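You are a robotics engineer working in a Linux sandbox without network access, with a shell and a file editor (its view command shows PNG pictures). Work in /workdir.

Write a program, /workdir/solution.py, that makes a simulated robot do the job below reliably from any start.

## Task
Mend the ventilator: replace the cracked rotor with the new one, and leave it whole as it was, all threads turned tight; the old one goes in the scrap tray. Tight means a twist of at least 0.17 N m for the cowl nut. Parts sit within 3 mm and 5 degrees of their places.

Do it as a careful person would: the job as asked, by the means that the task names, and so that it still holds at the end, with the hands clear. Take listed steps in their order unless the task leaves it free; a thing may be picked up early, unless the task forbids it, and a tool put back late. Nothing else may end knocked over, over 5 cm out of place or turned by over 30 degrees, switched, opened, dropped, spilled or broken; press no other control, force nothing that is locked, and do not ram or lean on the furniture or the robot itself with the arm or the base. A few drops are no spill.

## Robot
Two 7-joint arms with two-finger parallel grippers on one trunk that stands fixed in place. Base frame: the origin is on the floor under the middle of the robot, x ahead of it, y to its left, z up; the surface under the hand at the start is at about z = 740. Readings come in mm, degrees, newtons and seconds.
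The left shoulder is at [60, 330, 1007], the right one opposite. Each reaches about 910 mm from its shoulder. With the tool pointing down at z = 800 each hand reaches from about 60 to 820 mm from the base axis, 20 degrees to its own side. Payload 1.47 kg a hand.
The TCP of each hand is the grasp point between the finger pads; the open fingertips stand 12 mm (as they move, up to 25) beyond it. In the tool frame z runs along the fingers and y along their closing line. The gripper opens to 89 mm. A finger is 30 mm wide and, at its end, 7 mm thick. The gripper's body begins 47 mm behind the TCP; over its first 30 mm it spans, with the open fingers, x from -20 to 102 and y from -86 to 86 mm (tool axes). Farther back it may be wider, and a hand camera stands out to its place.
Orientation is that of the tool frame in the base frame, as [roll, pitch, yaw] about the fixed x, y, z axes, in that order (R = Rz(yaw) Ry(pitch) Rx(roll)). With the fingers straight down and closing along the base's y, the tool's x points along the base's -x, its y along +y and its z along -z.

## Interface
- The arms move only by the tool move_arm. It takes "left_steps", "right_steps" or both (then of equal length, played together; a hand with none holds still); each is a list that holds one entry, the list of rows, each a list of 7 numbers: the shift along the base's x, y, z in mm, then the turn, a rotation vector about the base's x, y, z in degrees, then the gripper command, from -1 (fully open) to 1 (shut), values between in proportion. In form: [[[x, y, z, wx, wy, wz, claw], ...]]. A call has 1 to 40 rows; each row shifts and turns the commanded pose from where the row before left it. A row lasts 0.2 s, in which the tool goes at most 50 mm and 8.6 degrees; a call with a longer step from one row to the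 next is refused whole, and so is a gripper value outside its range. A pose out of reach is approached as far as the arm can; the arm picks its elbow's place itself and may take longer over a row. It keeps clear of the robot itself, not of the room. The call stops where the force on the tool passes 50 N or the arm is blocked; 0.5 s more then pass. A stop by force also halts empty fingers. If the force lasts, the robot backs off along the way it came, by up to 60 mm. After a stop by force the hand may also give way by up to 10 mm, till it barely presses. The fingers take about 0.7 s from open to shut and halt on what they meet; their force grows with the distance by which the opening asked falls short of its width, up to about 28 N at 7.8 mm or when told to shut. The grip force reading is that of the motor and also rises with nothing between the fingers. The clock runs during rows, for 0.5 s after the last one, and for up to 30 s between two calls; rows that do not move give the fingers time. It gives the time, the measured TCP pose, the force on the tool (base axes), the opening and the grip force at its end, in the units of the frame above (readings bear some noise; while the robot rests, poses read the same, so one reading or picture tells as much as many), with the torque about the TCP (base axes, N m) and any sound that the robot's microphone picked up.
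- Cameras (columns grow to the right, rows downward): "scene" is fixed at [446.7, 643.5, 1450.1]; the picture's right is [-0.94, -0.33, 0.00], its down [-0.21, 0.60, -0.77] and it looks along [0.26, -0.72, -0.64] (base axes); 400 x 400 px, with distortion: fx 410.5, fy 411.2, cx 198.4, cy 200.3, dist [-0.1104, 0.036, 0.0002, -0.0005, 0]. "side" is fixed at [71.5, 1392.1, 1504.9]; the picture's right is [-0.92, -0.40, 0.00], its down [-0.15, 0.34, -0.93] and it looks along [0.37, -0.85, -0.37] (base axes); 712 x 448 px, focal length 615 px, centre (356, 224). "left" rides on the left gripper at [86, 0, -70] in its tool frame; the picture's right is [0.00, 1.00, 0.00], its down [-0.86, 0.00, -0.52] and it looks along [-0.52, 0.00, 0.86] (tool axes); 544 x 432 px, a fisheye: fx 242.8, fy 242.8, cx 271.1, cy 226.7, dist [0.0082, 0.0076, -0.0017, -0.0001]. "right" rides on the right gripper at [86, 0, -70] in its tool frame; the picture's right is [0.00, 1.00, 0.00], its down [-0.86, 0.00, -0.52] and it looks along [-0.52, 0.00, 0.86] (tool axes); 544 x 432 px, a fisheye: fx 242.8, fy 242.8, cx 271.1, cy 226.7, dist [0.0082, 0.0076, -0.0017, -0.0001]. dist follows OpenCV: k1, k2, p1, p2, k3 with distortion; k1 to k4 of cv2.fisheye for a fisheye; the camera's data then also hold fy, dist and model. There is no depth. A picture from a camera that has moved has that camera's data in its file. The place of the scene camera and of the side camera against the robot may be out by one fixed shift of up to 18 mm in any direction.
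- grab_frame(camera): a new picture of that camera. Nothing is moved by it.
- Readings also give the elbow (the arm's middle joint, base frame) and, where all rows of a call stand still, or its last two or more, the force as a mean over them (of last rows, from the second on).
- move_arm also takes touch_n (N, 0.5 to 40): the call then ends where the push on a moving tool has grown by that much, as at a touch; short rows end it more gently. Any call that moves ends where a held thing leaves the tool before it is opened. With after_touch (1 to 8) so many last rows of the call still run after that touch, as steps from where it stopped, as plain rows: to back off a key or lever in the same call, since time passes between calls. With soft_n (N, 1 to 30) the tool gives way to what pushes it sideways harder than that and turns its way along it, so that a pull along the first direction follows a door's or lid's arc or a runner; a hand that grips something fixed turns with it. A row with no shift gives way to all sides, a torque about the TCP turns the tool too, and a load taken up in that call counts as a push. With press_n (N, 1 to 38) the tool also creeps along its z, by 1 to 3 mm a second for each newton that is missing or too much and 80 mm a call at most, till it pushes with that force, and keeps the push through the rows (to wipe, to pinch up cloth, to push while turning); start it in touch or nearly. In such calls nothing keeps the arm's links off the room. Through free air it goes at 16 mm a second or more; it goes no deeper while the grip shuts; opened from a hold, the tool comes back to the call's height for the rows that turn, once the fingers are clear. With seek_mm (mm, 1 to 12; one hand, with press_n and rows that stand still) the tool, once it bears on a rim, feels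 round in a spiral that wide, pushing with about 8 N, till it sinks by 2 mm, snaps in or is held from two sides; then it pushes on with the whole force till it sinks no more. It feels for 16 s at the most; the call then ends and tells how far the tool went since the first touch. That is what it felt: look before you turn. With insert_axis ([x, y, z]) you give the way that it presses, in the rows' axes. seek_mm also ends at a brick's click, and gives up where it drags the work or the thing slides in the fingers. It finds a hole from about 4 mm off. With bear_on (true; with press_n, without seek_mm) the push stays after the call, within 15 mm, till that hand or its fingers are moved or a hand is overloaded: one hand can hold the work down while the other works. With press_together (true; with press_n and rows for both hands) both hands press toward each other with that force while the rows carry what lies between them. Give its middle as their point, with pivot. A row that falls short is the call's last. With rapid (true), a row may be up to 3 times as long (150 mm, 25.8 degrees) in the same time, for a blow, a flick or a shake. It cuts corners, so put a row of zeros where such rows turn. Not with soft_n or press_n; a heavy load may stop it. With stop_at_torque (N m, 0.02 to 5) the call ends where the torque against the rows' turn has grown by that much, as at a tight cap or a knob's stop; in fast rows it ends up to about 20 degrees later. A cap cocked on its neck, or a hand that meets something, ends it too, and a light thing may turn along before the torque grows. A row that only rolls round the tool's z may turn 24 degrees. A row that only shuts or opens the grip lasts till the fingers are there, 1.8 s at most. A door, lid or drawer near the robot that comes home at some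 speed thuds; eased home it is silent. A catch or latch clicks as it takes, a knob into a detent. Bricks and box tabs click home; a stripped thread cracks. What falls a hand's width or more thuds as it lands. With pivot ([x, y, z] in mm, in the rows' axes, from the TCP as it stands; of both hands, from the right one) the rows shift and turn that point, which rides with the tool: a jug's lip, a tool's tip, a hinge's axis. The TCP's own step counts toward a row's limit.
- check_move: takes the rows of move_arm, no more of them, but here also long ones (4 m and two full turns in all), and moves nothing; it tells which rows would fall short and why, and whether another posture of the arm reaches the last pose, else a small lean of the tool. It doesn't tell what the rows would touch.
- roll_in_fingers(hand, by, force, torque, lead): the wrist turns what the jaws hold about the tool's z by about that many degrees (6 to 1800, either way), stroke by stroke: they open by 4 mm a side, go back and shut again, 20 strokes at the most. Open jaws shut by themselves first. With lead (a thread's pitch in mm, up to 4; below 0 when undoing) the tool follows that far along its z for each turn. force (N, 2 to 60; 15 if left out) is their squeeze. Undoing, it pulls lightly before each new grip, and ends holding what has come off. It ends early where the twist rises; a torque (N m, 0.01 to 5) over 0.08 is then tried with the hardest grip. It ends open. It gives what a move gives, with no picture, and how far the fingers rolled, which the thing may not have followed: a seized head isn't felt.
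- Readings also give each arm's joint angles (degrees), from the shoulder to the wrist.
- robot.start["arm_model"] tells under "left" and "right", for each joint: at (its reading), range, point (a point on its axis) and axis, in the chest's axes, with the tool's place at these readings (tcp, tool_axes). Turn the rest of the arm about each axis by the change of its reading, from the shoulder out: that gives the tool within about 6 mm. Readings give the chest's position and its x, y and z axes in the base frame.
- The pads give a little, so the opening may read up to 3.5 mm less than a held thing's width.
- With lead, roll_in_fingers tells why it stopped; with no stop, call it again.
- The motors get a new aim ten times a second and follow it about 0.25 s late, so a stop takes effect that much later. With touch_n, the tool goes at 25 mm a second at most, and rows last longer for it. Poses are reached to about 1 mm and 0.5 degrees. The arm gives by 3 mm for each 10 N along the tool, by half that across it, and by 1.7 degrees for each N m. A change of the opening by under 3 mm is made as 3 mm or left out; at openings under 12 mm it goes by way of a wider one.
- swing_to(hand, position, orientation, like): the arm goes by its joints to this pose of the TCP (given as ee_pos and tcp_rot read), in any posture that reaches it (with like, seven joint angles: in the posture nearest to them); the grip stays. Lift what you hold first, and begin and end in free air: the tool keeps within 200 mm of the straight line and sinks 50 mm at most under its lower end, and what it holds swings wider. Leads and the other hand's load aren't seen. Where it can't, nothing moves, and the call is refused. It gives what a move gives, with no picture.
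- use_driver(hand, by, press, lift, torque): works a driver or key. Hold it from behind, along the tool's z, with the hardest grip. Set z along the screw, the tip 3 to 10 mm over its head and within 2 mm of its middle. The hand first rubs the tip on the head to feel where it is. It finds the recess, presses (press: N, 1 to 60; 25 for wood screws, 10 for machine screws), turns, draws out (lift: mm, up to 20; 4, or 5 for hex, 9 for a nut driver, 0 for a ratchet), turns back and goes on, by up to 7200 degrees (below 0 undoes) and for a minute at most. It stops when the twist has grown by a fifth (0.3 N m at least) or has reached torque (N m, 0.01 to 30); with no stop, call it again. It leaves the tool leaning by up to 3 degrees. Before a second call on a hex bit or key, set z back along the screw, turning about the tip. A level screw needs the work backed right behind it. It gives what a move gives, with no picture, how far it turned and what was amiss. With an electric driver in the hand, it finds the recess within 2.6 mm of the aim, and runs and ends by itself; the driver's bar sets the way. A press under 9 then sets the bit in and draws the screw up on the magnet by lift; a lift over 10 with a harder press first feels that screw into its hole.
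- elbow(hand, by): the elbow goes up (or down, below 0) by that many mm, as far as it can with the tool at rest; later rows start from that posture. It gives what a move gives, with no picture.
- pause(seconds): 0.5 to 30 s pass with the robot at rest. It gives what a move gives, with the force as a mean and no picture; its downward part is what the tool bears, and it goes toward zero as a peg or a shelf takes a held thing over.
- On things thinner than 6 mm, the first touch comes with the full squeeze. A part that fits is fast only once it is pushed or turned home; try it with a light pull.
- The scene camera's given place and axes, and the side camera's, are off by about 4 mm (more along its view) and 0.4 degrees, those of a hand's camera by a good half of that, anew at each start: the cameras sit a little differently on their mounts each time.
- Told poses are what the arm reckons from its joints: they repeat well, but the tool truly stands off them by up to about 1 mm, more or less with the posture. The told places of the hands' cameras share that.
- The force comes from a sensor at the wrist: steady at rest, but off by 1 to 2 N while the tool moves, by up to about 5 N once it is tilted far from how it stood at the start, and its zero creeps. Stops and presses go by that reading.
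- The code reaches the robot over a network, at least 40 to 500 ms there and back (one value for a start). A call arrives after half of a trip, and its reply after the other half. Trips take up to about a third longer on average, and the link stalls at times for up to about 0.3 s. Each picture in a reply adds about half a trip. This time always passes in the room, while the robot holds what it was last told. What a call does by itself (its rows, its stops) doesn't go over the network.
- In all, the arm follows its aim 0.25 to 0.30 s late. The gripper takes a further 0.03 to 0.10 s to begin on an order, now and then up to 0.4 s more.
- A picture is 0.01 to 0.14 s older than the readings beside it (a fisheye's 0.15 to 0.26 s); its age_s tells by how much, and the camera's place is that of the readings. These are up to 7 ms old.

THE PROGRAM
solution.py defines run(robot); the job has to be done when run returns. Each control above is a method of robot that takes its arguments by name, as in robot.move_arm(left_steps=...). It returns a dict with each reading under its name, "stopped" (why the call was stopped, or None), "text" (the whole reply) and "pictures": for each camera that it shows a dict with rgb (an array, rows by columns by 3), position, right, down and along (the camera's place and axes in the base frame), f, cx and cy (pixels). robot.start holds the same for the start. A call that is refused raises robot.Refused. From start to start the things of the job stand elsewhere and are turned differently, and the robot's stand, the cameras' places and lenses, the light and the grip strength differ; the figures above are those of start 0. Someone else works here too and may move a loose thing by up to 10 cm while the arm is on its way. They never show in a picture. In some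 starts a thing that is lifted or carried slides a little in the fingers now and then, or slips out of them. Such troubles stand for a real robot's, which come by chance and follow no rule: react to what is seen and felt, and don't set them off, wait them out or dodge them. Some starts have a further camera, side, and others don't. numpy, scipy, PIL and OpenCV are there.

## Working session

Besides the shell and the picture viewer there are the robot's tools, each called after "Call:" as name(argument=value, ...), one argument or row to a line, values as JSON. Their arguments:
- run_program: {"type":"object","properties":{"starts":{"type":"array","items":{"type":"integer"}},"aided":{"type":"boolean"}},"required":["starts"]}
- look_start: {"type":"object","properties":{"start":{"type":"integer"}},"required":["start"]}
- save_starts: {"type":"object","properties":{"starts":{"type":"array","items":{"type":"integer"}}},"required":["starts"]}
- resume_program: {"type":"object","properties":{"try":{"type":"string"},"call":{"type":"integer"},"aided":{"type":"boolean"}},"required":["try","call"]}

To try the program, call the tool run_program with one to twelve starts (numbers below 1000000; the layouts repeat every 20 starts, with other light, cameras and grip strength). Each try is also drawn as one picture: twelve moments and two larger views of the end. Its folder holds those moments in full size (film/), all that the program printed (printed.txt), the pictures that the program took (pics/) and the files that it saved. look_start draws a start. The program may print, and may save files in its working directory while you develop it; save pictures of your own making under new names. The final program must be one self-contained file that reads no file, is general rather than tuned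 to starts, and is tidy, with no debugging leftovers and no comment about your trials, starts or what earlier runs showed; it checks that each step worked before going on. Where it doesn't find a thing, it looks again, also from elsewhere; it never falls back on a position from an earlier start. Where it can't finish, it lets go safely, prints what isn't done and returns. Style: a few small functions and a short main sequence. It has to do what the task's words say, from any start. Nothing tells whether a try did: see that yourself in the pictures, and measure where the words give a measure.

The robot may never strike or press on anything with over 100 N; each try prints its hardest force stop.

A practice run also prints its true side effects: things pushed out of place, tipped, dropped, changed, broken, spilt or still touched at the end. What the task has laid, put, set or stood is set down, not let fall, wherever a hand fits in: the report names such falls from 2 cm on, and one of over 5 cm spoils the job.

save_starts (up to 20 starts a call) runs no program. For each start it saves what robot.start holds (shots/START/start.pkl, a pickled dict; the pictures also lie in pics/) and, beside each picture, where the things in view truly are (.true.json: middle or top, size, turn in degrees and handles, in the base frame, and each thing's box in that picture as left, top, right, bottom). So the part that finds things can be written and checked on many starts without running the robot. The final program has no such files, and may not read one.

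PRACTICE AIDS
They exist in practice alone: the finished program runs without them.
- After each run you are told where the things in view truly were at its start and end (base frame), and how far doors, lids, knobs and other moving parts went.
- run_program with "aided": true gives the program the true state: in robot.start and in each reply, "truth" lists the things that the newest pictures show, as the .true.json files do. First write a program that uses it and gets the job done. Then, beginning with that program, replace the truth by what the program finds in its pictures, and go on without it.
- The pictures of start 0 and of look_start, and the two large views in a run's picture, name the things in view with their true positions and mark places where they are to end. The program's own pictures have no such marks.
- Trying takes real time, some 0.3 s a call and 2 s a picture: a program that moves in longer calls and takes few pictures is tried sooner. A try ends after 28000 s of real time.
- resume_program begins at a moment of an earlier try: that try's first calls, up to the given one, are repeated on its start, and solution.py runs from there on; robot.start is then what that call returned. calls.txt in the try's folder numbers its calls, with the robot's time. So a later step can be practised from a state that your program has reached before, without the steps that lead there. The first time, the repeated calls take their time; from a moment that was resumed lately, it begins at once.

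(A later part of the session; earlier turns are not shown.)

Call:
run_program(
  starts=[123,127,131,135,139],
  aided=true,
)

```text
start 123: the program ran to its end; ended at 122 s after 73 calls; force stops 0; side effects: none; picture: runs/026_start123/film.png
truly, at the start (base frame, mm): vent base middle [460.0, 295.0, 771.0], turned -84.0 degrees; fly screen middle [460.0, 295.0, 768.0], turned -84.0 degrees; vent cowl middle [460.0, 295.0, 795.0], turned -84.0 degrees; rotor middle [431.0, 62.0, 751.0], turned -22.0 degrees; cowl nut middle [454.0, 358.0, 803.0], turned -84.0 degrees; cowl nut middle [467.0, 231.0, 803.0], turned -84.0 degrees; scrap top [607.0, 13.0, 744.0], turned 33.0 degrees; scrap tray middle [607.0, 13.0, 757.0], turned 33.0 degrees; vent leaflet middle [846.0, 158.0, 873.0], turned -84.0 degrees
truly, at the end (base frame, mm): vent base middle [459.0, 298.0, 771.0], turned -48.0 degrees; fly screen middle [459.0, 298.0, 768.0], turned -48.0 degrees; vent cowl middle [459.0, 298.0, 795.0], turned -48.0 degrees; rotor middle [431.0, 62.0, 751.0], turned -22.0 degrees; cowl nut middle [416.0, 345.0, 803.0], turned -48.0 degrees; cowl nut middle [502.0, 250.0, 803.0], turned -48.0 degrees; scrap top [607.0, 13.0, 744.0], turned 33.0 degrees; scrap tray middle [607.0, 13.0, 757.0], turned 33.0 degrees; vent leaflet middle [846.0, 158.0, 873.0], turned -84.0 degrees

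start 127: the program ran to its end; ended at 150 s after 78 calls; force stops 0; side effects: none; picture: runs/026_start127/film.png
truly, at the start (base frame, mm): vent base middle [523.0, 172.0, 771.0], turned -89.0 degrees; fly screen middle [523.0, 172.0, 768.0], turned -89.0 degrees; vent cowl middle [523.0, 172.0, 795.0], turned -89.0 degrees; rotor middle [315.0, -182.0, 751.0], turned 148.0 degrees; cowl nut middle [522.0, 236.0, 803.0], turned -89.0 degrees; cowl nut middle [524.0, 108.0, 803.0], turned -89.0 degrees; scrap top [493.0, -87.0, 744.0], turned 118.0 degrees; scrap tray middle [493.0, -87.0, 757.0], turned 118.0 degrees; vent leaflet middle [778.0, 231.0, 873.0], turned -105.0 degrees
truly, at the end (base frame, mm): vent base middle [523.0, 174.0, 771.0], turned -58.0 degrees; fly screen middle [523.0, 174.0, 768.0], turned -58.0 degrees; vent cowl middle [523.0, 174.0, 795.0], turned -58.0 degrees; rotor middle [315.0, -182.0, 751.0], turned 148.0 degrees; cowl nut middle [489.0, 228.0, 803.0], turned -58.0 degrees; cowl nut middle [557.0, 120.0, 803.0], turned -58.0 degrees; scrap top [493.0, -87.0, 744.0], turned 118.0 degrees; vent leaflet middle [778.0, 231.0, 873.0], turned -105.0 degrees; scrap tray middle [493.0, -87.0, 757.0], turned 118.0 degrees

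start 131: the program ran to its end; ended at 136 s after 70 calls; force stops 0; side effects: none; picture: runs/026_start131/film.png
truly, at the start (base frame, mm): vent base middle [442.0, 226.0, 771.0], turned -103.0 degrees; fly screen middle [442.0, 226.0, 768.0], turned -103.0 degrees; vent cowl middle [442.0, 226.0, 795.0], turned -103.0 degrees; rotor middle [614.0, 121.0, 751.0], turned -78.0 degrees; cowl nut middle [456.0, 289.0, 803.0], turned -103.0 degrees; cowl nut middle [428.0, 164.0, 803.0], turned -103.0 degrees; scrap top [595.0, -60.0, 744.0], turned -90.0 degrees; scrap tray middle [595.0, -60.0, 757.0], turned -90.0 degrees
truly, at the end (base frame, mm): vent base middle [442.0, 229.0, 771.0], turned -50.0 degrees; fly screen middle [442.0, 229.0, 768.0], turned -50.0 degrees; vent cowl middle [442.0, 229.0, 795.0], turned -50.0 degrees; rotor middle [614.0, 121.0, 751.0], turned -78.0 degrees; cowl nut middle [401.0, 278.0, 803.0], turned -50.0 degrees; cowl nut middle [483.0, 179.0, 803.0], turned -50.0 degrees; scrap top [595.0, -60.0, 744.0], turned -90.0 degrees; scrap tray middle [595.0, -60.0, 757.0], turned -90.0 degrees; vent leaflet middle [872.0, 179.0, 873.0], turned -87.0 degrees

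start 135: the program ran to its end; ended at 163 s after 85 calls; force stops 0; side effects: none; picture: runs/026_start135/film.png
truly, at the start (base frame, mm): vent base middle [558.0, 234.0, 771.0], turned -97.0 degrees; fly screen middle [558.0, 234.0, 768.0], turned -97.0 degrees; vent cowl middle [558.0, 234.0, 795.0], turned -97.0 degrees; rotor middle [739.0, 77.0, 751.0], turned 110.0 degrees; cowl nut middle [566.0, 298.0, 803.0], turned -97.0 degrees; cowl nut middle [550.0, 171.0, 803.0], turned -97.0 degrees; scrap top [658.0, -116.0, 744.0], turned 36.0 degrees; scrap tray middle [658.0, -116.0, 757.0], turned 36.0 degrees
truly, at the end (base frame, mm): vent base middle [560.0, 235.0, 771.0], turned -56.0 degrees; fly screen middle [561.0, 235.0, 768.0], turned -57.0 degrees; vent cowl middle [560.0, 235.0, 795.0], turned -56.0 degrees; rotor middle [514.0, -54.0, 751.0], turned 110.0 degrees; cowl nut middle [525.0, 288.0, 803.0], turned -56.0 degrees; cowl nut middle [596.0, 182.0, 803.0], turned -56.0 degrees; scrap top [658.0, -116.0, 744.0], turned 36.0 degrees

start 139: the program ran to its end; ended at 137 s after 82 calls; force stops 0; side effects: none; picture: runs/026_start139/film.png
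truly, at the start (base frame, mm): vent base middle [689.0, 155.0, 771.0], turned -125.0 degrees; fly screen middle [689.0, 155.0, 768.0], turned -125.0 degrees; vent cowl middle [689.0, 155.0, 795.0], turned -125.0 degrees; rotor middle [522.0, -59.0, 751.0], turned -105.0 degrees; cowl nut middle [726.0, 207.0, 803.0], turned -125.0 degrees; cowl nut middle [652.0, 103.0, 803.0], turned -125.0 degrees; scrap top [695.0, -260.0, 744.0], turned -90.0 degrees; scrap tray middle [695.0, -260.0, 757.0], turned -90.0 degrees
truly, at the end (base frame, mm): vent base middle [662.0, 160.0, 771.0], turned -66.0 degrees; fly screen middle [662.0, 160.0, 768.0], turned -66.0 degrees; vent cowl middle [662.0, 160.0, 795.0], turned -66.0 degrees; rotor middle [522.0, -59.0, 751.0], turned -105.0 degrees; cowl nut middle [635.0, 219.0, 803.0], turned -66.0 degrees; cowl nut middle [688.0, 102.0, 803.0], turned -66.0 degrees; scrap top [695.0, -260.0, 744.0], turned -90.0 degrees; scrap tray middle [695.0, -260.0, 757.0], turned -90.0 degrees
```

```bash
cd /workdir && ls && wc -l main.py dev/tail.py solution.py && cat main.py
```

```text
base.py
cl.py
dev
exp_insert.py
geo.py
ld.py
lg.sh
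log.txt
main.py
mont.py
my
pics
pp.sh
pv.py
runs
shots
solution.py
start0
t.py
  916 main.py
   51 dev/tail.py
  979 solution.py
 1946 total
"""Mend the ventilator: swap its cracked rotor for the new one.

The arm nearer the ventilator does the work. The ventilator stands loose, so the other arm holds
it down. Lengths are in mm, angles in degrees, forces in N, all in the base frame.
"""
from collections import namedtuple

import cv2
import numpy as np
from scipy import ndimage
from scipy.spatial.transform import Rotation

TABLE = 740.0
TRAY_FLOOR = TABLE + 4
FLANGE_TOP = TABLE + 6
ROTOR_SEAT = TABLE + 25
COWL_SEAT = TABLE + 36
HUB_TOP = TABLE + 48.5
SCREEN_TOP = TABLE + 51
NUT_SEAT = TABLE + 56
STUD_TOP = TABLE + 63
CLEAR = TABLE + 86
STUD_RADIUS = 64
THREAD_PITCH = 1.0
TIGHT = 0.25
STROKE = 300
REACH = 700
FINGERTIPS = np.array([0, 0, 24.5])
CAMERA = np.array([86, 0, -70])
UPRIGHT = np.zeros(2)
UP = np.array([0, 0, 1.0])

# face: height of what is seen from above; width, tips: the grip and the fingertips' height in it;
# rings: (colour, inner radius, outer radius) as seen from above.
Part = namedtuple("Part", "name radius face width tips rings")
NUT = Part("cowl nut", 12, 10, 23.5, 3, [("dark", 0, 10), ("wood", 22, 30)])
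COWL = Part("cowl", 82, 20, 41, 23, [("white", 0, 50), ("white", 50, 80), ("wood", 104, 116)])
NEW_ROTOR = Part("new rotor", 43, 10, 23.5, 14, [("blue", 0, 32), ("wood", 48, 58)])
OLD_ROTOR = Part("cracked rotor", 43, 10, 23.5, 14, [("tan", 0, 32), ("wood", 48, 58)])
SCRAPPED = OLD_ROTOR._replace(rings=[("tan", 0, 32), ("red", 46, 56)])
BASE = Part("base", 90, 6, 0, 0, [("white", 70, 86), ("dark", 52, 64), ("wood", 104, 116)])
TRAY = Part("scrap tray", 105, 30, 0, 0, [("red", 0, 62), ("wood", 112, 124)])


class Trouble(Exception):
    """A step did not go as it should."""


# ---------------------------------------------------------------- geometry

def unit(angle):
    return np.stack([np.cos(np.radians(angle)), np.sin(np.radians(angle))], -1)


def bearing(vector):
    return np.degrees(np.arctan2(vector[1], vector[0]))


def wrap(angle, period=360):
    return (angle + period / 2) % period - period / 2


def length(vector):
    return np.linalg.norm(vector, axis=-1)


def at(xy, z):
    return np.array([xy[0], xy[1], z], float)


def tilt_towards(heading, lean):
    """The rotation vector (x, y) that swings downward fingers towards a heading."""
    return lean * unit(heading - 90)


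def orientation(yaw, tilt=(0, 0)):
    """Fingers down, the camera towards the robot at yaw 0; then tilted."""
    upright = Rotation.from_euler("xyz", [180, 0, 180 + yaw], degrees=True)
    return Rotation.from_rotvec(at(tilt, 0), degrees=True) * upright


def search_pattern(spacing):
    """Offsets to try, nearest first."""
    return [np.zeros(2), *spacing * unit(np.array([0, 180, 60, 240, 120, 300]))]


# ---------------------------------------------------------------- seeing

def project(picture, points):
    """Pixels of points in a fisheye picture."""
    axes = np.array([picture["right"], picture["down"], picture["along"]])
    x, y, z = np.moveaxis((points - picture["position"]) @ axes.T, -1, 0)
    off_axis = np.maximum(np.hypot(x, y), 1e-9)
    angle = np.arctan2(off_axis, z)
    scale = angle * np.polyval([*picture["dist"][::-1], 1], angle ** 2) / off_axis
    return (np.float32(picture["f"] * x * scale + picture["cx"]),
            np.float32(picture["fy"] * y * scale + picture["cy"]))


def sort_colours(rgb):
    """Masks of the job's colours, judged against the wood so that light and cast drop out."""
    red, green, blue = np.moveaxis(cv2.GaussianBlur(rgb, (0, 0), 1) + 3, -1, 0)
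    warm, yellow = np.log(red / green), np.log(green / blue)
    woody = (warm > 0.18) & (warm < 0.8) & (yellow > 0.2) & (red > 35)
    if woody.mean() < 0.02:
        raise Trouble("the table is not in view")
    level = np.median(green[woody])
    light, cold = green / level, (blue - red) / level
    hue = warm - 0.55 * yellow
    hue -= np.median(hue[woody])
    tint = (warm + yellow) / np.median((warm + yellow)[woody])
    pale = (abs(tint) < 0.35) & (light > 1.5)
    cast = np.median(tint[pale]) if pale.mean() > 0.01 else 0
    tint = (tint - cast) / (1 - cast)
    masks = {"white": (abs(tint) < 0.3) & (light > 1.1),
             "dark": (light < 1) & (abs(cold) < 0.22) & (green > 4),
             "tan": (hue < -0.14) & (tint > 0.4) & (light > 0.7),
             "blue": cold > 0.3,
             "red": hue > 0.45}
    masks["wood"] = ~np.any(list(masks.values()), 0) & (tint > 0.3) & (light > 0.2)
    masks["table"] = masks["wood"] & (hue > -0.05)
    return masks


def largest_hull(mask):
    """The convex hull of the largest solid patch of a mask."""
    solid = np.uint8(ndimage.binary_opening(mask, iterations=5))
    outlines = cv2.findContours(solid, cv2.RETR_EXTERNAL, cv2.CHAIN_APPROX_SIMPLE)[0]
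    if not outlines:
        raise Trouble("the table is not in view")
    return cv2.fillConvexPoly(0 * solid, cv2.convexHull(max(outlines, key=cv2.contourArea)), 1) > 0


class View:
    """A hand camera's picture, redrawn as a plan of the level z round a middle."""

    def __init__(self, picture, middle, z, half=(130, 130), cell=1.0):
        self.cell = cell
        axes = [np.arange(m - h, m + h, cell) for m, h in zip(middle, half)]
        self.xy = np.stack(np.meshgrid(*axes, indexing="ij"), -1)
        points = np.dstack([self.xy, np.full(self.xy.shape[:2], z)])
        self.rgb = cv2.remap(np.float32(picture["rgb"]), *project(picture, points), cv2.INTER_LINEAR)
        self.masks = sort_colours(self.rgb)

    def sample(self, layer, points):
        index = np.moveaxis((points - self.xy[0, 0]) / self.cell, -1, 0)
        return ndimage.map_coordinates(np.float32(layer), index, order=1)

    def likeness(self, part):
        """For each place, the share of the part's worst ring that has the right colour."""
        shares = []
        for colour, inner, outer in part.rings:
            span = np.arange(-(outer // self.cell), outer // self.cell + 1) * self.cell
            radius = np.hypot(*np.meshgrid(span, span))
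            ring = np.float32((radius >= inner) & (radius <= outer))
            shares.append(cv2.filter2D(np.float32(self.masks[colour]), -1, ring / ring.sum(),
                                       borderType=cv2.BORDER_CONSTANT))
        return ndimage.gaussian_filter(np.prod(shares, 0), 1)

    def find(self, part, near=None):
        """Roughly where the part is, or None. Of several, the one nearest to near."""
        likeness = self.likeness(part)
        labels, count = ndimage.label(likeness > max(0.3, 0.7 * likeness.max()))
        peaks = ndimage.maximum_position(likeness, labels, range(1, count + 1)) if count else []
        rank = (lambda i: -likeness[i]) if near is None else (lambda i: length(self.xy[i] - near))
        return self.xy[min(peaks, key=rank)] if peaks else None

    def middle(self, part, rough):
        """The exact middle: of a white disc by its edge, else of the patch of colour."""
        colour = part.rings[0][0]
        for _ in range(3):
            if colour == "white":
                rough = self.fit_edge(rough, part.radius)
            else:
                patch = ndimage.binary_fill_holes(self.masks[colour])
                rough = self.xy[patch & (length(self.xy - rough) < part.radius + 5)].mean(0)
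        return rough

    def fit_edge(self, middle, radius):
        rays, radii = unit(np.arange(0, 360, 2)), radius + np.arange(-10, 10, 0.1)
        profile = self.sample(self.rgb[..., 2], middle + rays[:, None] * radii[:, None])
        edge = radii[ndimage.gaussian_filter1d(profile, 10, order=1).argmin(1)]
        terms, weight = np.c_[rays, np.ones(len(rays))], np.ones(len(rays))
        for _ in range(12):
            fit = np.linalg.lstsq(terms * weight[:, None], edge * weight, rcond=None)[0]
            weight = 1 / np.hypot(0.3, edge - terms @ fit)
        return middle + fit[:2]

    def mark_angle(self, middle, inner, outer, count):
        """The bearing of evenly spaced dark marks in a ring of a white disc."""
        angles, radii = np.arange(0, 360, 0.25), np.arange(inner, outer, 0.5)
        ring = self.sample(self.rgb[..., 2], middle + unit(angles)[:, None] * radii[:, None]).mean(1)
        shade = 1 - ring / ndimage.median_filter(ring, 241, mode="wrap")
        shade = ndimage.gaussian_filter1d(shade.reshape(count, -1).mean(0), 4, mode="wrap")
        offset = wrap(angles[:len(shade)] - angles[shade.argmax()], 360 / count)
        weight = np.maximum(shade - shade.max() / 3, 0) * (abs(offset) < 16)
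        return angles[shade.argmax()] + np.average(offset, weights=weight)

    def share(self, colour, middle, radius):
        return self.masks[colour][length(self.xy - middle) < radius].mean()


# ---------------------------------------------------------------- one arm

class Arm:
    """Moves are those of self.point: the fingertips, or the foot of the part in the hand."""

    def __init__(self, robot, readings, name):
        self.robot, self.readings, self.name = robot, readings, name
        self.side = 1 if name == "left" else -1
        self.model = robot.start["arm_model"][name]
        self.shoulder = np.array(self.model["point"][0][:2])
        self.opening = float(self.read("gripper_width"))
        self.point, self.load = FINGERTIPS, None
        self.camera_error = np.zeros(3)
        self.yaw, self.lean = 0.0, UPRIGHT
        self.note({})
        self.tare()

    def read(self, key):
        return np.array(self.readings[f"{self.name}_{key}"], float)

    def note(self, reply, turned=0.0):
        """Take in a reply; the yaw is counted on through whole turns."""
        self.readings.update(reply)
        axis = np.cross(-UP, self.rotation.apply(UP))[:2]
        self.tilt = axis * np.degrees(np.arcsin(min(length(axis), 1))) / max(length(axis), 1e-9)
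        upright = Rotation.from_rotvec(at(-self.tilt, 0), degrees=True) * self.rotation
        expected = self.yaw + turned / 2
        self.yaw = expected + wrap(bearing(upright.apply([-1, 0, 0])) - expected)

    @property
    def rotation(self):
        return Rotation.from_euler("xyz", self.read("tcp_rot"), degrees=True)

    @property
    def place(self):
        return self.read("ee_pos") + self.rotation.apply(self.point)

    @property
    def push(self):
        return self.read("wrist_force")[2] - self.zero[0]

    @property
    def twist(self):
        return self.read("wrist_torque")[2] - self.zero[1]

    def tare(self):
        self.zero = self.read("wrist_force")[2], self.read("wrist_torque")[2]

    def spare_reach(self, xy):
        return REACH - length(xy[..., :2] - self.shoulder)

    def yaw_at(self, xy, wrist):
        """The yaw with the wrist that far (0 to 360) from its stop."""
        return bearing(xy[:2] - self.shoulder) + self.side * wrist

    def play(self, steps, rest=0, **options):
        """Run rows of six numbers. True if a touch or twist that was asked for ended them."""
        steps = np.vstack([np.reshape(steps, (-1, 6)), np.zeros((rest, 6))])
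        steps = np.diff(np.cumsum(steps, 0).round(1), axis=0, prepend=0).round(1)
        claw = np.clip(1 - 2 * self.opening / 89, -1, 1)
        for first in range(0, len(steps), 40):
            rows = [[*map(float, row), float(claw)] for row in steps[first:first + 40]]
            reply = self.robot.move_arm(**{f"{self.name}_steps": [rows]}, **options)
            self.note(reply, sum(row[5] for row in rows))
            if self.load and self.read("gripper_width") < self.load.width - 5:
                lost, self.load, self.point = self.load, None, FINGERTIPS
                raise Trouble(f"the {lost.name} slipped out of the fingers")
            if reply["stopped"]:
                lifted_off = self.opening and "left the tool" in reply["stopped"]
                if "asked" not in reply["stopped"] and not lifted_off:
                    raise Trouble(reply["stopped"])
                return True
        return False

    def move(self, place, yaw=None, step=40, **options):
        yaw = self.yaw if yaw is None else yaw
        shift = place - orientation(yaw, self.lean).apply(self.point) - self.read("ee_pos")
        turn, swing = yaw - self.yaw, self.lean - self.tilt
        count = int(max(length(shift) / step, (abs(turn) + length(swing)) / 8)) + 1
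        path = [orientation(self.yaw + t * turn, self.tilt + t * swing)
                for t in np.linspace(0, 1, count + 1)]
        return self.play([[*shift / count, *(b * a.inv()).as_rotvec(degrees=True)]
                          for a, b in zip(path, path[1:])], **options)

    def swing(self, place, yaw, posture):
        """Go by the joints, into the posture nearest to this one."""
        turned, self.yaw = orientation(yaw, self.lean), yaw
        self.note(self.robot.swing_to(
            hand=self.name, position=(place - turned.apply(self.point)).tolist(),
            orientation=turned.as_euler("xyz", degrees=True).tolist(),
            like=[float(-self.side * self.yaw_at(place, 0)), *map(float, posture)]))

    def settle(self, place, yaw=None, within=0.35):
        """Correct what a move has left over."""
        yaw = self.yaw if yaw is None else yaw
        for _ in range(5):
            miss = place - self.place
            if max(length(miss[:2]), abs(miss[2]) / 2, abs(yaw - self.yaw)) < within:
                break
            self.move(self.place + miss * (1 if length(miss) > 2 else 0.7), yaw, step=10)

    def rise(self, z):
        if self.place[2] < z - 2:
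            self.move(at(self.place, z), step=20)

    def travel(self, place, yaw=None, **options):
        """Up, across and down."""
        self.rise(CLEAR)
        if yaw is not None and abs(yaw - self.yaw) > 100 and not self.load:
            self.roll(yaw - self.yaw_at(place, 0) + self.yaw_at(self.place, 0) - self.yaw)
        self.move(at(place, max(place[2], CLEAR)), yaw, **options)
        if place[2] < CLEAR - 2:
            self.move(place, yaw, step=15)

    def roll(self, angle, rise=0.0, rate=23, **options):
        count = int(abs(angle) / rate) + 1
        axis = -self.rotation.apply(UP) if length(self.tilt) > 2 else UP
        return self.play([np.r_[rise * UP, angle * axis] / count] * count, **options)

    def lower(self, z, step=1.0):
        """Go down towards z till something is felt twice at one height; gives the height reached."""
        for _ in range(6):
            before = self.place[2]
            count = int(abs(z - before) / step) + 1
            touched = self.play([[0, 0, (z - before) / count, 0, 0, 0]] * count, touch_n=2)
            if not touched or before - self.place[2] < 0.5:
                break
        return self.place[2]

    def give(self):
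        """The row that adds one newton straight down, given how the joints and the tool yield."""
        turn, origin, points, axes = Rotation.identity(), np.zeros(3), [], []
< truncated lines 359-549 >
... opening=89)

    def release_hold(self):
        if self.held_at is not None:
            arm, back = self.helper, at(-unit(self.approach), 0)
            if length(arm.place - self.held_at) < 10 and arm.push > 3:
                arm.press(0)
            if arm.move(at(arm.place, self.held_at[2] + 7), step=3):
                arm.move(at(arm.place, self.held_at[2] + 7), step=3)
            arm.move(self.held_at + 16 * back + 12 * UP, step=8)
            arm.move(at(self.held_at + 100 * back, CLEAR + 40), step=25)
            self.held_at = None

    def make_safe(self):
        """Take the forces off, put down what is carried and lift the hands."""
        for arm in [self.hand] if self.held_at is not None else self.arms:
            if abs(arm.push) > 4 and arm.place[2] < CLEAR:
                arm.press(0)
            if not arm.load:
                arm.let_go()
        self.release_hold()
        for arm in self.arms:
            if arm.load:
                self.clear_for(arm)
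                set_down(arm, self.free_spot(arm.load, arm.place[:2]))
            arm.rise(CLEAR)


# ---------------------------------------------------------------- handling

def reach_round(arm, part, foot, yaw):
    """Bring the open fingers down on both sides of a part."""
    tips = foot + (part.tips + 15 * np.sin(np.radians(length(arm.lean)))) * UP
    arm.opening = part.width + 15
    arm.travel(tips + 30 * UP, yaw)
    if arm.move(tips, yaw, step=5, touch_n=6):
        raise Trouble(f"the fingers met something over the {part.name}")
    arm.settle(tips, within=0.6)


def grasp(arm, part, foot, wrist=120, goal=None):
    """Take a loose part. The hand leans outwards if the part or its goal is too far to reach."""
    farthest = foot if goal is None else min(foot, goal, key=arm.spare_reach)
    lean = np.clip(-arm.spare_reach(farthest) / 2.2, 0, 40)
    arm.lean = tilt_towards(arm.yaw_at(farthest, 0), lean)
    reach_round(arm, part, foot, arm.yaw_at(farthest, 180) if lean else arm.yaw_at(foot, wrist))
    arm.shut_on(part)
    across = arm.rotation.apply([0, 1, 0])
    arm.take(part, foot + across * ((arm.place - foot) @ across))


def pick_up(bench, arm, part, rough, goal=None):
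    """Look closely at a part on the table and take it, the fingers where there is most room."""
    xy, view = bench.locate(arm, part, rough)

    def room(wrist):
        sides = arm.yaw_at(xy, wrist) + np.r_[50:131:10, 230:311:10]
        beside = xy + unit(sides)[:, None] * (part.radius + np.array([[9], [16], [23]]))
        return view.sample(view.masks["wood"], beside).mean() - abs(wrist - 130) / 3000

    grasp(arm, part, at(xy, TABLE), max(range(60, 240, 10), key=room) if part is NUT else 130, goal)
    bench.plan.masks[part.rings[0][0]][length(bench.plan.xy - xy) < part.radius + 6] = False
    return xy, view


def set_down(arm, xy, z=TABLE):
    name = arm.load.name
    arm.travel(at(xy, z + 40), step=30)
    if arm.move(at(xy, z + 8), step=5, touch_n=5) and arm.place[2] > z + 12 \
            or arm.lower(z - 8, step=1.5) < z - 6:
        raise Trouble(f"the {name} found no footing")
    arm.let_go()
    arm.rise(CLEAR)


def within_reach(bench, arm, part):
    """Where a part lies for this arm to take; the nearer arm brings it there if need be."""
    xy = bench.search(part, bench.vent)
    if arm.spare_reach(xy) < 0:
        carrier = max(bench.arms, key=lambda each: each.spare_reach(xy))
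        bench.clear_for(carrier)
        spot = bench.free_spot(part, xy)
        pick_up(bench, carrier, part, xy)
        set_down(carrier, spot)
        xy = spot
    bench.clear_for(arm)
    return xy


def feel_home(arm, xy, yaw, above, seat, spacing):
    """Lower the part in the hand onto its pins, trying round about till it sinks to its seat."""
    arm.travel(at(xy, STUD_TOP + 4), yaw, step=30)
    if not arm.move(at(xy, above), yaw, step=4, touch_n=5):
        for offset in search_pattern(spacing):
            arm.settle(at(xy + offset, above), yaw)
            if arm.lower(seat - 4, step=0.7) < seat + 4:
                return
            arm.move(at(arm.place, above), step=3)
    raise Trouble(f"the {arm.load.name} does not go on")


def regrip_nut(arm, foot, way):
    """Open, wind the wrist back and grip again, for a stroke that way (1 undoes, -1 does up)."""
    arm.let_go()
    arm.roll(arm.yaw_at(foot, 180) - way * STROKE / 2 - arm.yaw)
    arm.settle(foot + NUT.tips * UP, within=0.8)
    arm.shut_on(NUT)


def unscrew(bench, stud):
    """Turn a nut till it comes free, and lift it off its stud."""
    arm, foot, lead = bench.hand, at(stud, NUT_SEAT), THREAD_PITCH * STROKE / 360
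    reach_round(arm, NUT, foot, arm.yaw_at(foot, 120))
    for stroke in range(12):
        bench.helper.press(15)
        regrip_nut(arm, foot + min(stroke, 6) * lead * UP, 1)
        arm.roll(STROKE, lead + 1.2, rest=2)
        if arm.push > -0.9 and not arm.is_fast():
            if arm.move(arm.place + 10 * UP, step=2, touch_n=4):
                raise Trouble("the nut still hangs on its stud")
            return arm.take(NUT, arm.place - NUT.tips * UP)
    raise Trouble("the nut does not come off")


def start_thread(bench, stud):
    """Set the nut in the hand on a stud and turn it till the thread has taken."""
    arm = bench.hand
    arm.travel(at(stud, CLEAR), arm.yaw + arm.yaw_at(stud, 0) - arm.yaw_at(arm.place, 0), step=30)
    for offset in search_pattern(1.8):
        arm.roll(arm.yaw_at(stud, 180) + STROKE / 2 - arm.yaw)
        arm.settle(at(stud + offset, STUD_TOP + 5))
        if abs(arm.lower(STUD_TOP - 6, step=0.6) - STUD_TOP) > 4:
            break
        arm.tare()
        arm.add_push(3)
        jammed = arm.roll(-STROKE, -THREAD_PITCH, rate=15, stop_at_torque=0.15)
        if arm.is_fast() or jammed:
            arm.press(0)
            return arm.let_go()
        arm.move(at(arm.place, STUD_TOP + 5), step=3)
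    raise Trouble("the nut does not take the thread")


def tighten(bench):
    """Turn the gripped nut on in small steps; True once it has borne the full twist."""
    arm, twists = bench.hand, []
    bench.helper.press(15)
    while len(twists) < 16 and sum(twist > TIGHT for twist in twists) < 2:
        arm.roll(-2.5, rate=1.5, rest=1)
        twists.append(arm.twist)
    return sorted(twists)[-2] > 0.85 * TIGHT


def screw_down(bench, stud, free_strokes):
    """Run a nut down, fast for the strokes in which it is surely free, and turn it tight."""
    arm = bench.hand
    for stroke in range(12):
        bench.helper.press(15)
        regrip_nut(arm, at(stud, NUT_SEAT + 0.5), -1)
        rate = 22 if stroke < free_strokes else 8
        if arm.roll(20 - STROKE, -0.7, rate, stop_at_torque=0.12) and tighten(bench):
            arm.let_go()
            return arm.rise(CLEAR)
    raise Trouble("the nut does not come tight")


def shift_vent(bench, shift):
    """Slide the closed ventilator over the table by its knob."""
    arm, start = bench.hand, bench.vent
    grasp(arm, COWL, at(start, COWL_SEAT), goal=start + shift)
    arm.load = None
    arm.move(at(start + shift, COWL_SEAT), step=8)
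    bench.vent = arm.place[:2]
    bench.shifted += bench.vent - start
    arm.let_go()


def turn_vent(bench, turn):
    """Turn the closed ventilator by its knob. Two grips, crosswise, draw it under the fingers,
    so that its middle is known by feel."""
    arm = bench.hand
    grasp(arm, COWL, at(bench.vent, COWL_SEAT), wrist=90)
    foot = arm.place
    arm.let_go()
    arm.roll(90 * arm.side)
    arm.settle(foot + COWL.tips * UP)
    arm.shut_on(COWL)
    yaw = arm.yaw
    arm.roll(turn, rate=6, rest=2)
    bench.vent = arm.place[:2]
    bench.stud_line += arm.yaw - yaw
    bench.turned += arm.yaw - yaw
    arm.let_go()


def free_approach(bench):
    """The heading along which the helper can come in low without meeting the tray or the rotor."""
    swerves = np.arange(-36, 37, 3)
    headings = bench.helper.yaw_at(bench.vent, 0) + swerves
    lanes = bench.vent - unit(headings)[:, None] * np.arange(150, 200, 10)[:, None]
    things = ndimage.binary_opening(bench.plan.masks["red"] | bench.plan.masks["blue"])
    room = bench.plan.sample(ndimage.distance_transform_edt(~things) * bench.plan.cell, lanes)
    return headings[np.argmax(np.minimum(room.min(1), 45) - 0.2 * abs(swerves - 15 * bench.helper.side))]


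def has_nut(bench, view, end):
    return view.share("dark", bench.stud(end), 13) > 0.4


# ---------------------------------------------------------------- the steps

def line_up_vent(bench):
    """Bring the ventilator within reach, its studs square to the way the helper comes in.
    Where it is then felt and where it is seen gives the error of the camera's mount."""
    if bench.vent is None and bench.search(COWL)[1] < -30:
        bench.helper, bench.hand = bench.arms
        bench.survey()
    arm = bench.hand
    bench.look_at_vent()
    too_far = STUD_RADIUS + 10 - arm.spare_reach(bench.vent)
    if too_far > 10:
        shift_vent(bench, -too_far * unit(arm.yaw_at(bench.vent, 0)))
        bench.look_at_vent(moved=False)
    bench.approach = free_approach(bench)
    turn_vent(bench, wrap(bench.approach + 90 - bench.stud_line, 180))
    felt = bench.vent
    bench.look_at_vent(moved=False)
    if length(bench.vent - felt) > 9 or abs(wrap(bench.approach + 90 - bench.stud_line, 180)) > 8:
        raise Trouble("the ventilator did not follow the hand")
    arm.camera_error += arm.rotation.inv().apply(at(bench.vent - felt, 0))
    bench.vent = felt


def take_off_nuts(bench):
    bench.look_at_vent()
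    bench.hold_flange()
    for end in (1, -1):
        if has_nut(bench, bench.look_at_vent(moved=False), end):
            unscrew(bench, bench.stud(end))
            set_down(bench.hand, bench.free_spot(NUT, bench.vent - [150, 0]))


def take_off_cowl(bench):
    arm = bench.hand
    bench.look_at_vent()
    grasp(arm, COWL, at(bench.vent, COWL_SEAT))
    arm.move(arm.place + 16 * UP, step=2, rest=2)
    if arm.push < -3:
        arm.move(at(arm.place, COWL_SEAT), step=2)
        arm.load = None
        raise Trouble("the base comes up with the cowl")
    set_down(arm, bench.free_spot(COWL, bench.vent))


def pull_old_rotor(bench):
    arm = bench.hand
    tray = bench.search(TRAY)
    if arm.spare_reach(tray) > 15:
        goal = at(bench.locate(arm, TRAY, tray)[0], TRAY_FLOOR)
    else:
        goal = at(bench.free_spot(OLD_ROTOR, (bench.vent + tray) / 2), TABLE)
    if bench.look_at_vent(covered=False).share("tan", bench.vent, 35) < 0.2:
        return
    foot = at(bench.vent, ROTOR_SEAT)
    yaw = arm.yaw + wrap(bench.approach + 180 - arm.yaw)
    arm.travel(at(bench.vent, CLEAR + 130), yaw)
    bench.hold_screen()
    reach_round(arm, OLD_ROTOR, foot, yaw)
    arm.shut_on(OLD_ROTOR)
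    start = arm.place[2]
    for _ in range(18):
        bench.helper.press(np.clip(8 - 1.25 * arm.push, 15, 38))
        arm.add_push(-3)
        if arm.place[2] > start + 4 and arm.push > -4:
            break
    else:
        raise Trouble("the cracked rotor does not come off")
    arm.take(OLD_ROTOR, arm.place - OLD_ROTOR.tips * UP)
    bench.clear_for(arm)
    arm.move(at(foot, SCREEN_TOP + 5), step=4)
    set_down(arm, goal[:2], goal[2])


def scrap_old_rotor(bench):
    if bench.plan.find(SCRAPPED) is not None:
        return
    tray = bench.search(TRAY)
    arm = max(bench.arms, key=lambda each: each.spare_reach(tray))
    rotor = within_reach(bench, arm, OLD_ROTOR)
    tray = bench.locate(arm, TRAY, tray)[0]
    pick_up(bench, arm, OLD_ROTOR, rotor, tray)
    set_down(arm, tray, TRAY_FLOOR)
    bench.locate(arm, SCRAPPED, tray, TRAY_FLOOR)


def fit_new_rotor(bench):
    arm = bench.hand
    rotor = within_reach(bench, arm, NEW_ROTOR)
    bench.look_at_vent(covered=False)
    pick_up(bench, arm, NEW_ROTOR, rotor)
    feel_home(arm, bench.vent, arm.yaw_at(bench.vent, 130), ROTOR_SEAT + 16, ROTOR_SEAT, 2)
    arm.let_go()


def press_rotor_home(bench):
    arm = bench.hand
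    bench.look_at_vent(covered=False)
    arm.opening = 0
    arm.travel(at(bench.vent, CLEAR))
    if arm.move(at(bench.vent, HUB_TOP + 6), step=5, touch_n=5) or abs(arm.lower(HUB_TOP - 5) - HUB_TOP) > 4:
        raise Trouble("the new rotor is not on its spindle")
    arm.tare()
    for force in range(10, 39, 4):
        arm.add_push(force - arm.push)
        if "snap" in arm.readings["text"]:
            break
    arm.press(0)
    arm.rise(HUB_TOP + 6)
    reach_round(arm, NEW_ROTOR, at(bench.vent, ROTOR_SEAT), arm.yaw)
    arm.shut_on(NEW_ROTOR)
    fast = arm.is_fast()
    arm.add_push(3)
    arm.let_go()
    if not fast:
        raise Trouble("the new rotor has not snapped home")


def fit_cowl(bench):
    arm = bench.hand
    cowl = within_reach(bench, arm, COWL)
    bench.look_at_vent(covered=False)
    cowl, view = pick_up(bench, arm, COWL, cowl)
    yaw = arm.yaw + wrap(bench.stud_line - view.mark_angle(cowl, 60, 68, 2), 180)
    feel_home(arm, bench.vent, yaw, COWL_SEAT + 15, COWL_SEAT, 1.2)
    arm.let_go()


def fit_nuts(bench):
    arm = bench.hand
    bench.look_at_vent()
    bench.hold_flange()
    for end in (-1, 1, -1):
        fitted = has_nut(bench, bench.look_at_vent(moved=False), end)
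        stud = bench.stud(end)
        if fitted:
            reach_round(arm, NUT, at(stud, NUT_SEAT), arm.yaw)
        else:
            pick_up(bench, arm, NUT, bench.search(NUT, bench.vent))
            start_thread(bench, stud)
        screw_down(bench, stud, free_strokes=0 if fitted else 5)


def put_vent_back(bench):
    bench.look_at_vent()
    turn_vent(bench, -bench.turned)
    if length(bench.shifted) > 5:
        bench.look_at_vent(moved=False)
        shift_vent(bench, -bench.shifted)


STEPS = [("line up the ventilator", line_up_vent),
         ("take off the nuts", take_off_nuts),
         ("take off the cowl", take_off_cowl),
         ("pull the cracked rotor", pull_old_rotor),
         ("put the cracked rotor in the scrap tray", scrap_old_rotor),
         ("put the new rotor on", fit_new_rotor),
         ("press the new rotor home", press_rotor_home),
         ("put the cowl on", fit_cowl),
         ("screw the nuts on tight", fit_nuts),
         ("put the ventilator back as it stood", put_vent_back)]


def attempt(robot, bench, title, step):
    """Do a step from a fresh look at the table, again if it goes wrong; True when it is done."""
    for _ in range(4):
        try:
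            bench.make_safe()
            bench.survey()
            step(bench)
            return True
        except (Trouble, robot.Refused) as trouble:
            print(f"Trying to {title}: {trouble}")
    return False


def run(robot):
    bench = Bench(robot)
    for number, (title, step) in enumerate(STEPS):
        if not attempt(robot, bench, title, step):
            print("Not done:", "; ".join(title for title, _ in STEPS[number:]))
            break
    attempt(robot, bench, "clear the hands", Bench.make_safe)
```

```bash
cd /workdir && cat dev/tail.py; diff <(cat main.py dev/tail.py) solution.py; cat lg.sh; cat cl.py
```

```text
# ================= development only
import pickle as _pk, traceback as _tb
np.set_printoptions(suppress=True,precision=2,linewidth=250)
_log=open('log.txt','w'); _S={'truth':{},'n':0,'clock':0}
def _p(*a): print(_S['n'],'%.0f'%_S['clock'],*a,file=_log,flush=True)
def _tr(r): return '; '.join(f"{t['name'].replace('vent ','').replace('cowl n','n')} {[int(x) for x in t.get('centre',[])]} y{t['yaw']:.0f}"+(f" t{t['tilt']}" if t.get('tilt') else '') for t in r.get('truth',[]) if t['name'] not in ('scrap','vent leaflet'))
class _Robot:
    def __init__(s,r): s.r=r; s.start=r.start; s.Refused=r.Refused; s.calls=[]
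    def __getattr__(s,k):
        def f(**kw):
            _S['n']+=1
            r=getattr(s.r,k)(**kw); _S['clock']=r.get('clock',_S['clock']); _S['last']=r
            s.calls.append((_S['n'],k,kw,{a:b for a,b in r.items() if a!='pictures'}))
            if k=='grab_frame': _pk.dump(r,open('g%04d.pkl'%_S['n'],'wb')); _pk.dump(s.calls,open('calls.pkl','wb'))
            ex=[l for l in r['text'].split('\n') if 'heard' in l or 'reach' in l]
            if ex or (r['stopped'] and 'asked' not in r['stopped']): _p('   !!',ex,r['stopped'] or '',_tr(r) if r['stopped'] else '')
            return r
        return f
def _wrap(owner,name,show):
    g=globals() if owner is None else None
    f=g[name] if g else getattr(owner,name)
    def w(*a,**k):
        out=f(*a,**k); show(out,*a,**k); return out
    if g: g[name]=w
    else: setattr(owner,name,w)
_wrap(Arm,'lower',lambda o,s,z,**k:_p('  lower',s.name,s.place))
_wrap(Arm,'is_fast',lambda o,s:_p('  fast',o,'%.1f'%s.push,s.place))
_wrap(Arm,'take',lambda o,s,p,f:_p('  take',p.name,f,s.point))
_wrap(Arm,'roll',lambda o,s,a,*r,**k:s.opening==0 and s.read('gripper_width')>5 and _p('  roll %.0f'%a,o,'yaw %.0f push %.1f twist %.2f'%(s.yaw,s.push,s.twist),s.place))
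_wrap(Bench,'locate',lambda o,s,a,p,*r,**k:_p('  locate',p.name,o[0],'%.2f'%o[1].likeness(p).max()))
_wrap(Bench,'search',lambda o,s,p,*r,**k:_p('  search',p.name,o,'%.2f'%s.plan.likeness(p).max()))
_wrap(Bench,'look_at_vent',lambda o,s,**k:_p('  vent',s.vent,'%.1f'%s.stud_line,_tr(_S['last'])))
_wrap(Bench,'free_spot',lambda o,s,p,*r,**k:_p('  spot',p.name,o))
_wrap(Bench,'hold_down',lambda o,s,*r,**k:_p('  hold %.0f'%s.approach,s.helper.place,s.helper.read('wrist_force'),s.helper.read('joint angles').round()))
def attempt(robot, bench, title, step, *arguments):
    for _ in range(4):
        try:
            _p('==',title)
            bench.make_safe()
            bench.survey()
            step(bench, *arguments)
            return True
        except (Trouble, robot.Refused) as trouble:
            print(_S['n'],f"{title}: {str(trouble)[:80]}"); _p('TROUBLE',trouble,[f'{f.name}:{f.lineno}' for f in _tb.extract_tb(trouble.__traceback__) if f.name!='w'],_tr(_S['last']))
    return False
_run=run
def run(robot):
    r=_Robot(robot)
    try: _run(r)
    finally: _pk.dump(r.calls,open('calls.pkl','wb'))
967a968,979
> def _t(bench):
>     arm=bench.hand
>     bench.look_at_vent(); bench.hold_flange(); bench.look_at_vent(moved=False)
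>     for end in (1,-1):
>         foot=at(bench.stud(end),NUT_SEAT)
>         reach_round(arm,NUT,foot,arm.yaw_at(foot,120)); regrip_nut(arm,foot,1); regrip_nut(arm,foot,-1); _p('q',arm.read('joint angles'),arm.read('wrist_force'),bench.helper.read('wrist_force')); arm.let_go()
>     arm.rise(CLEAR); bench.survey()
>     for p in (NUT,NUT): bench.free_spot(p,bench.vent-[150,0])
>     bench.free_spot(COWL,bench.vent); tray=bench.search(TRAY); bench.free_spot(OLD_ROTOR,(bench.vent+tray)/2)
>     for p in (NUT,OLD_ROTOR,SCRAPPED,BASE): _p('false',p.name,'%.2f'%bench.plan.likeness(p).max())
>     within_reach(bench,arm,NEW_ROTOR)
> STEPS=STEPS[:1]+[('test',_t)]
#!/bin/bash
# lg.sh run from to width
awk -v a=${2:-0} -v b=${3:-99999} '$1>=a && $1<=b' runs/$1/log.txt | sed -e 's/  */ /g' -e 's/\[ /[/g' -e 's/ \]/]/g' -e 's/fly screen [^;]*;//' -e 's/; scrap tray [^;]*//' | cut -c1-${4:-150}
import pickle,sys,numpy as np
np.set_printoptions(suppress=True,precision=1,linewidth=250)
C=pickle.load(open(f'runs/{sys.argv[1]}/calls.pkl','rb'))
for n,k,kw,r in C:
    if int(sys.argv[2])<=n<=int(sys.argv[3]) and k!='grab_frame':
        s=kw.get('hand') or ('left' if 'left_steps' in kw else 'right')
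        rows=np.array(kw.get(s+'_steps',[[[0]*7]])[0])
        f=lambda v,p=0:'['+' '.join(f'{x:.{p}f}' for x in v)+']'
        print(n,'%.0f'%r['clock'],s[0],k[:2],len(rows),f(rows[:,:6].sum(0)),'p',f(r[s+'_ee_pos'],1),'F',f(r[s+'_wrist_force'],1),'w%.0f'%r[s+'_gripper_width'],'q',f(r[s+'_joint angles']),'e',f(r[s+'_elbow']),(r['stopped'] or '')[26:int(sys.argv[4]) if len(sys.argv)>4 else 60])
```

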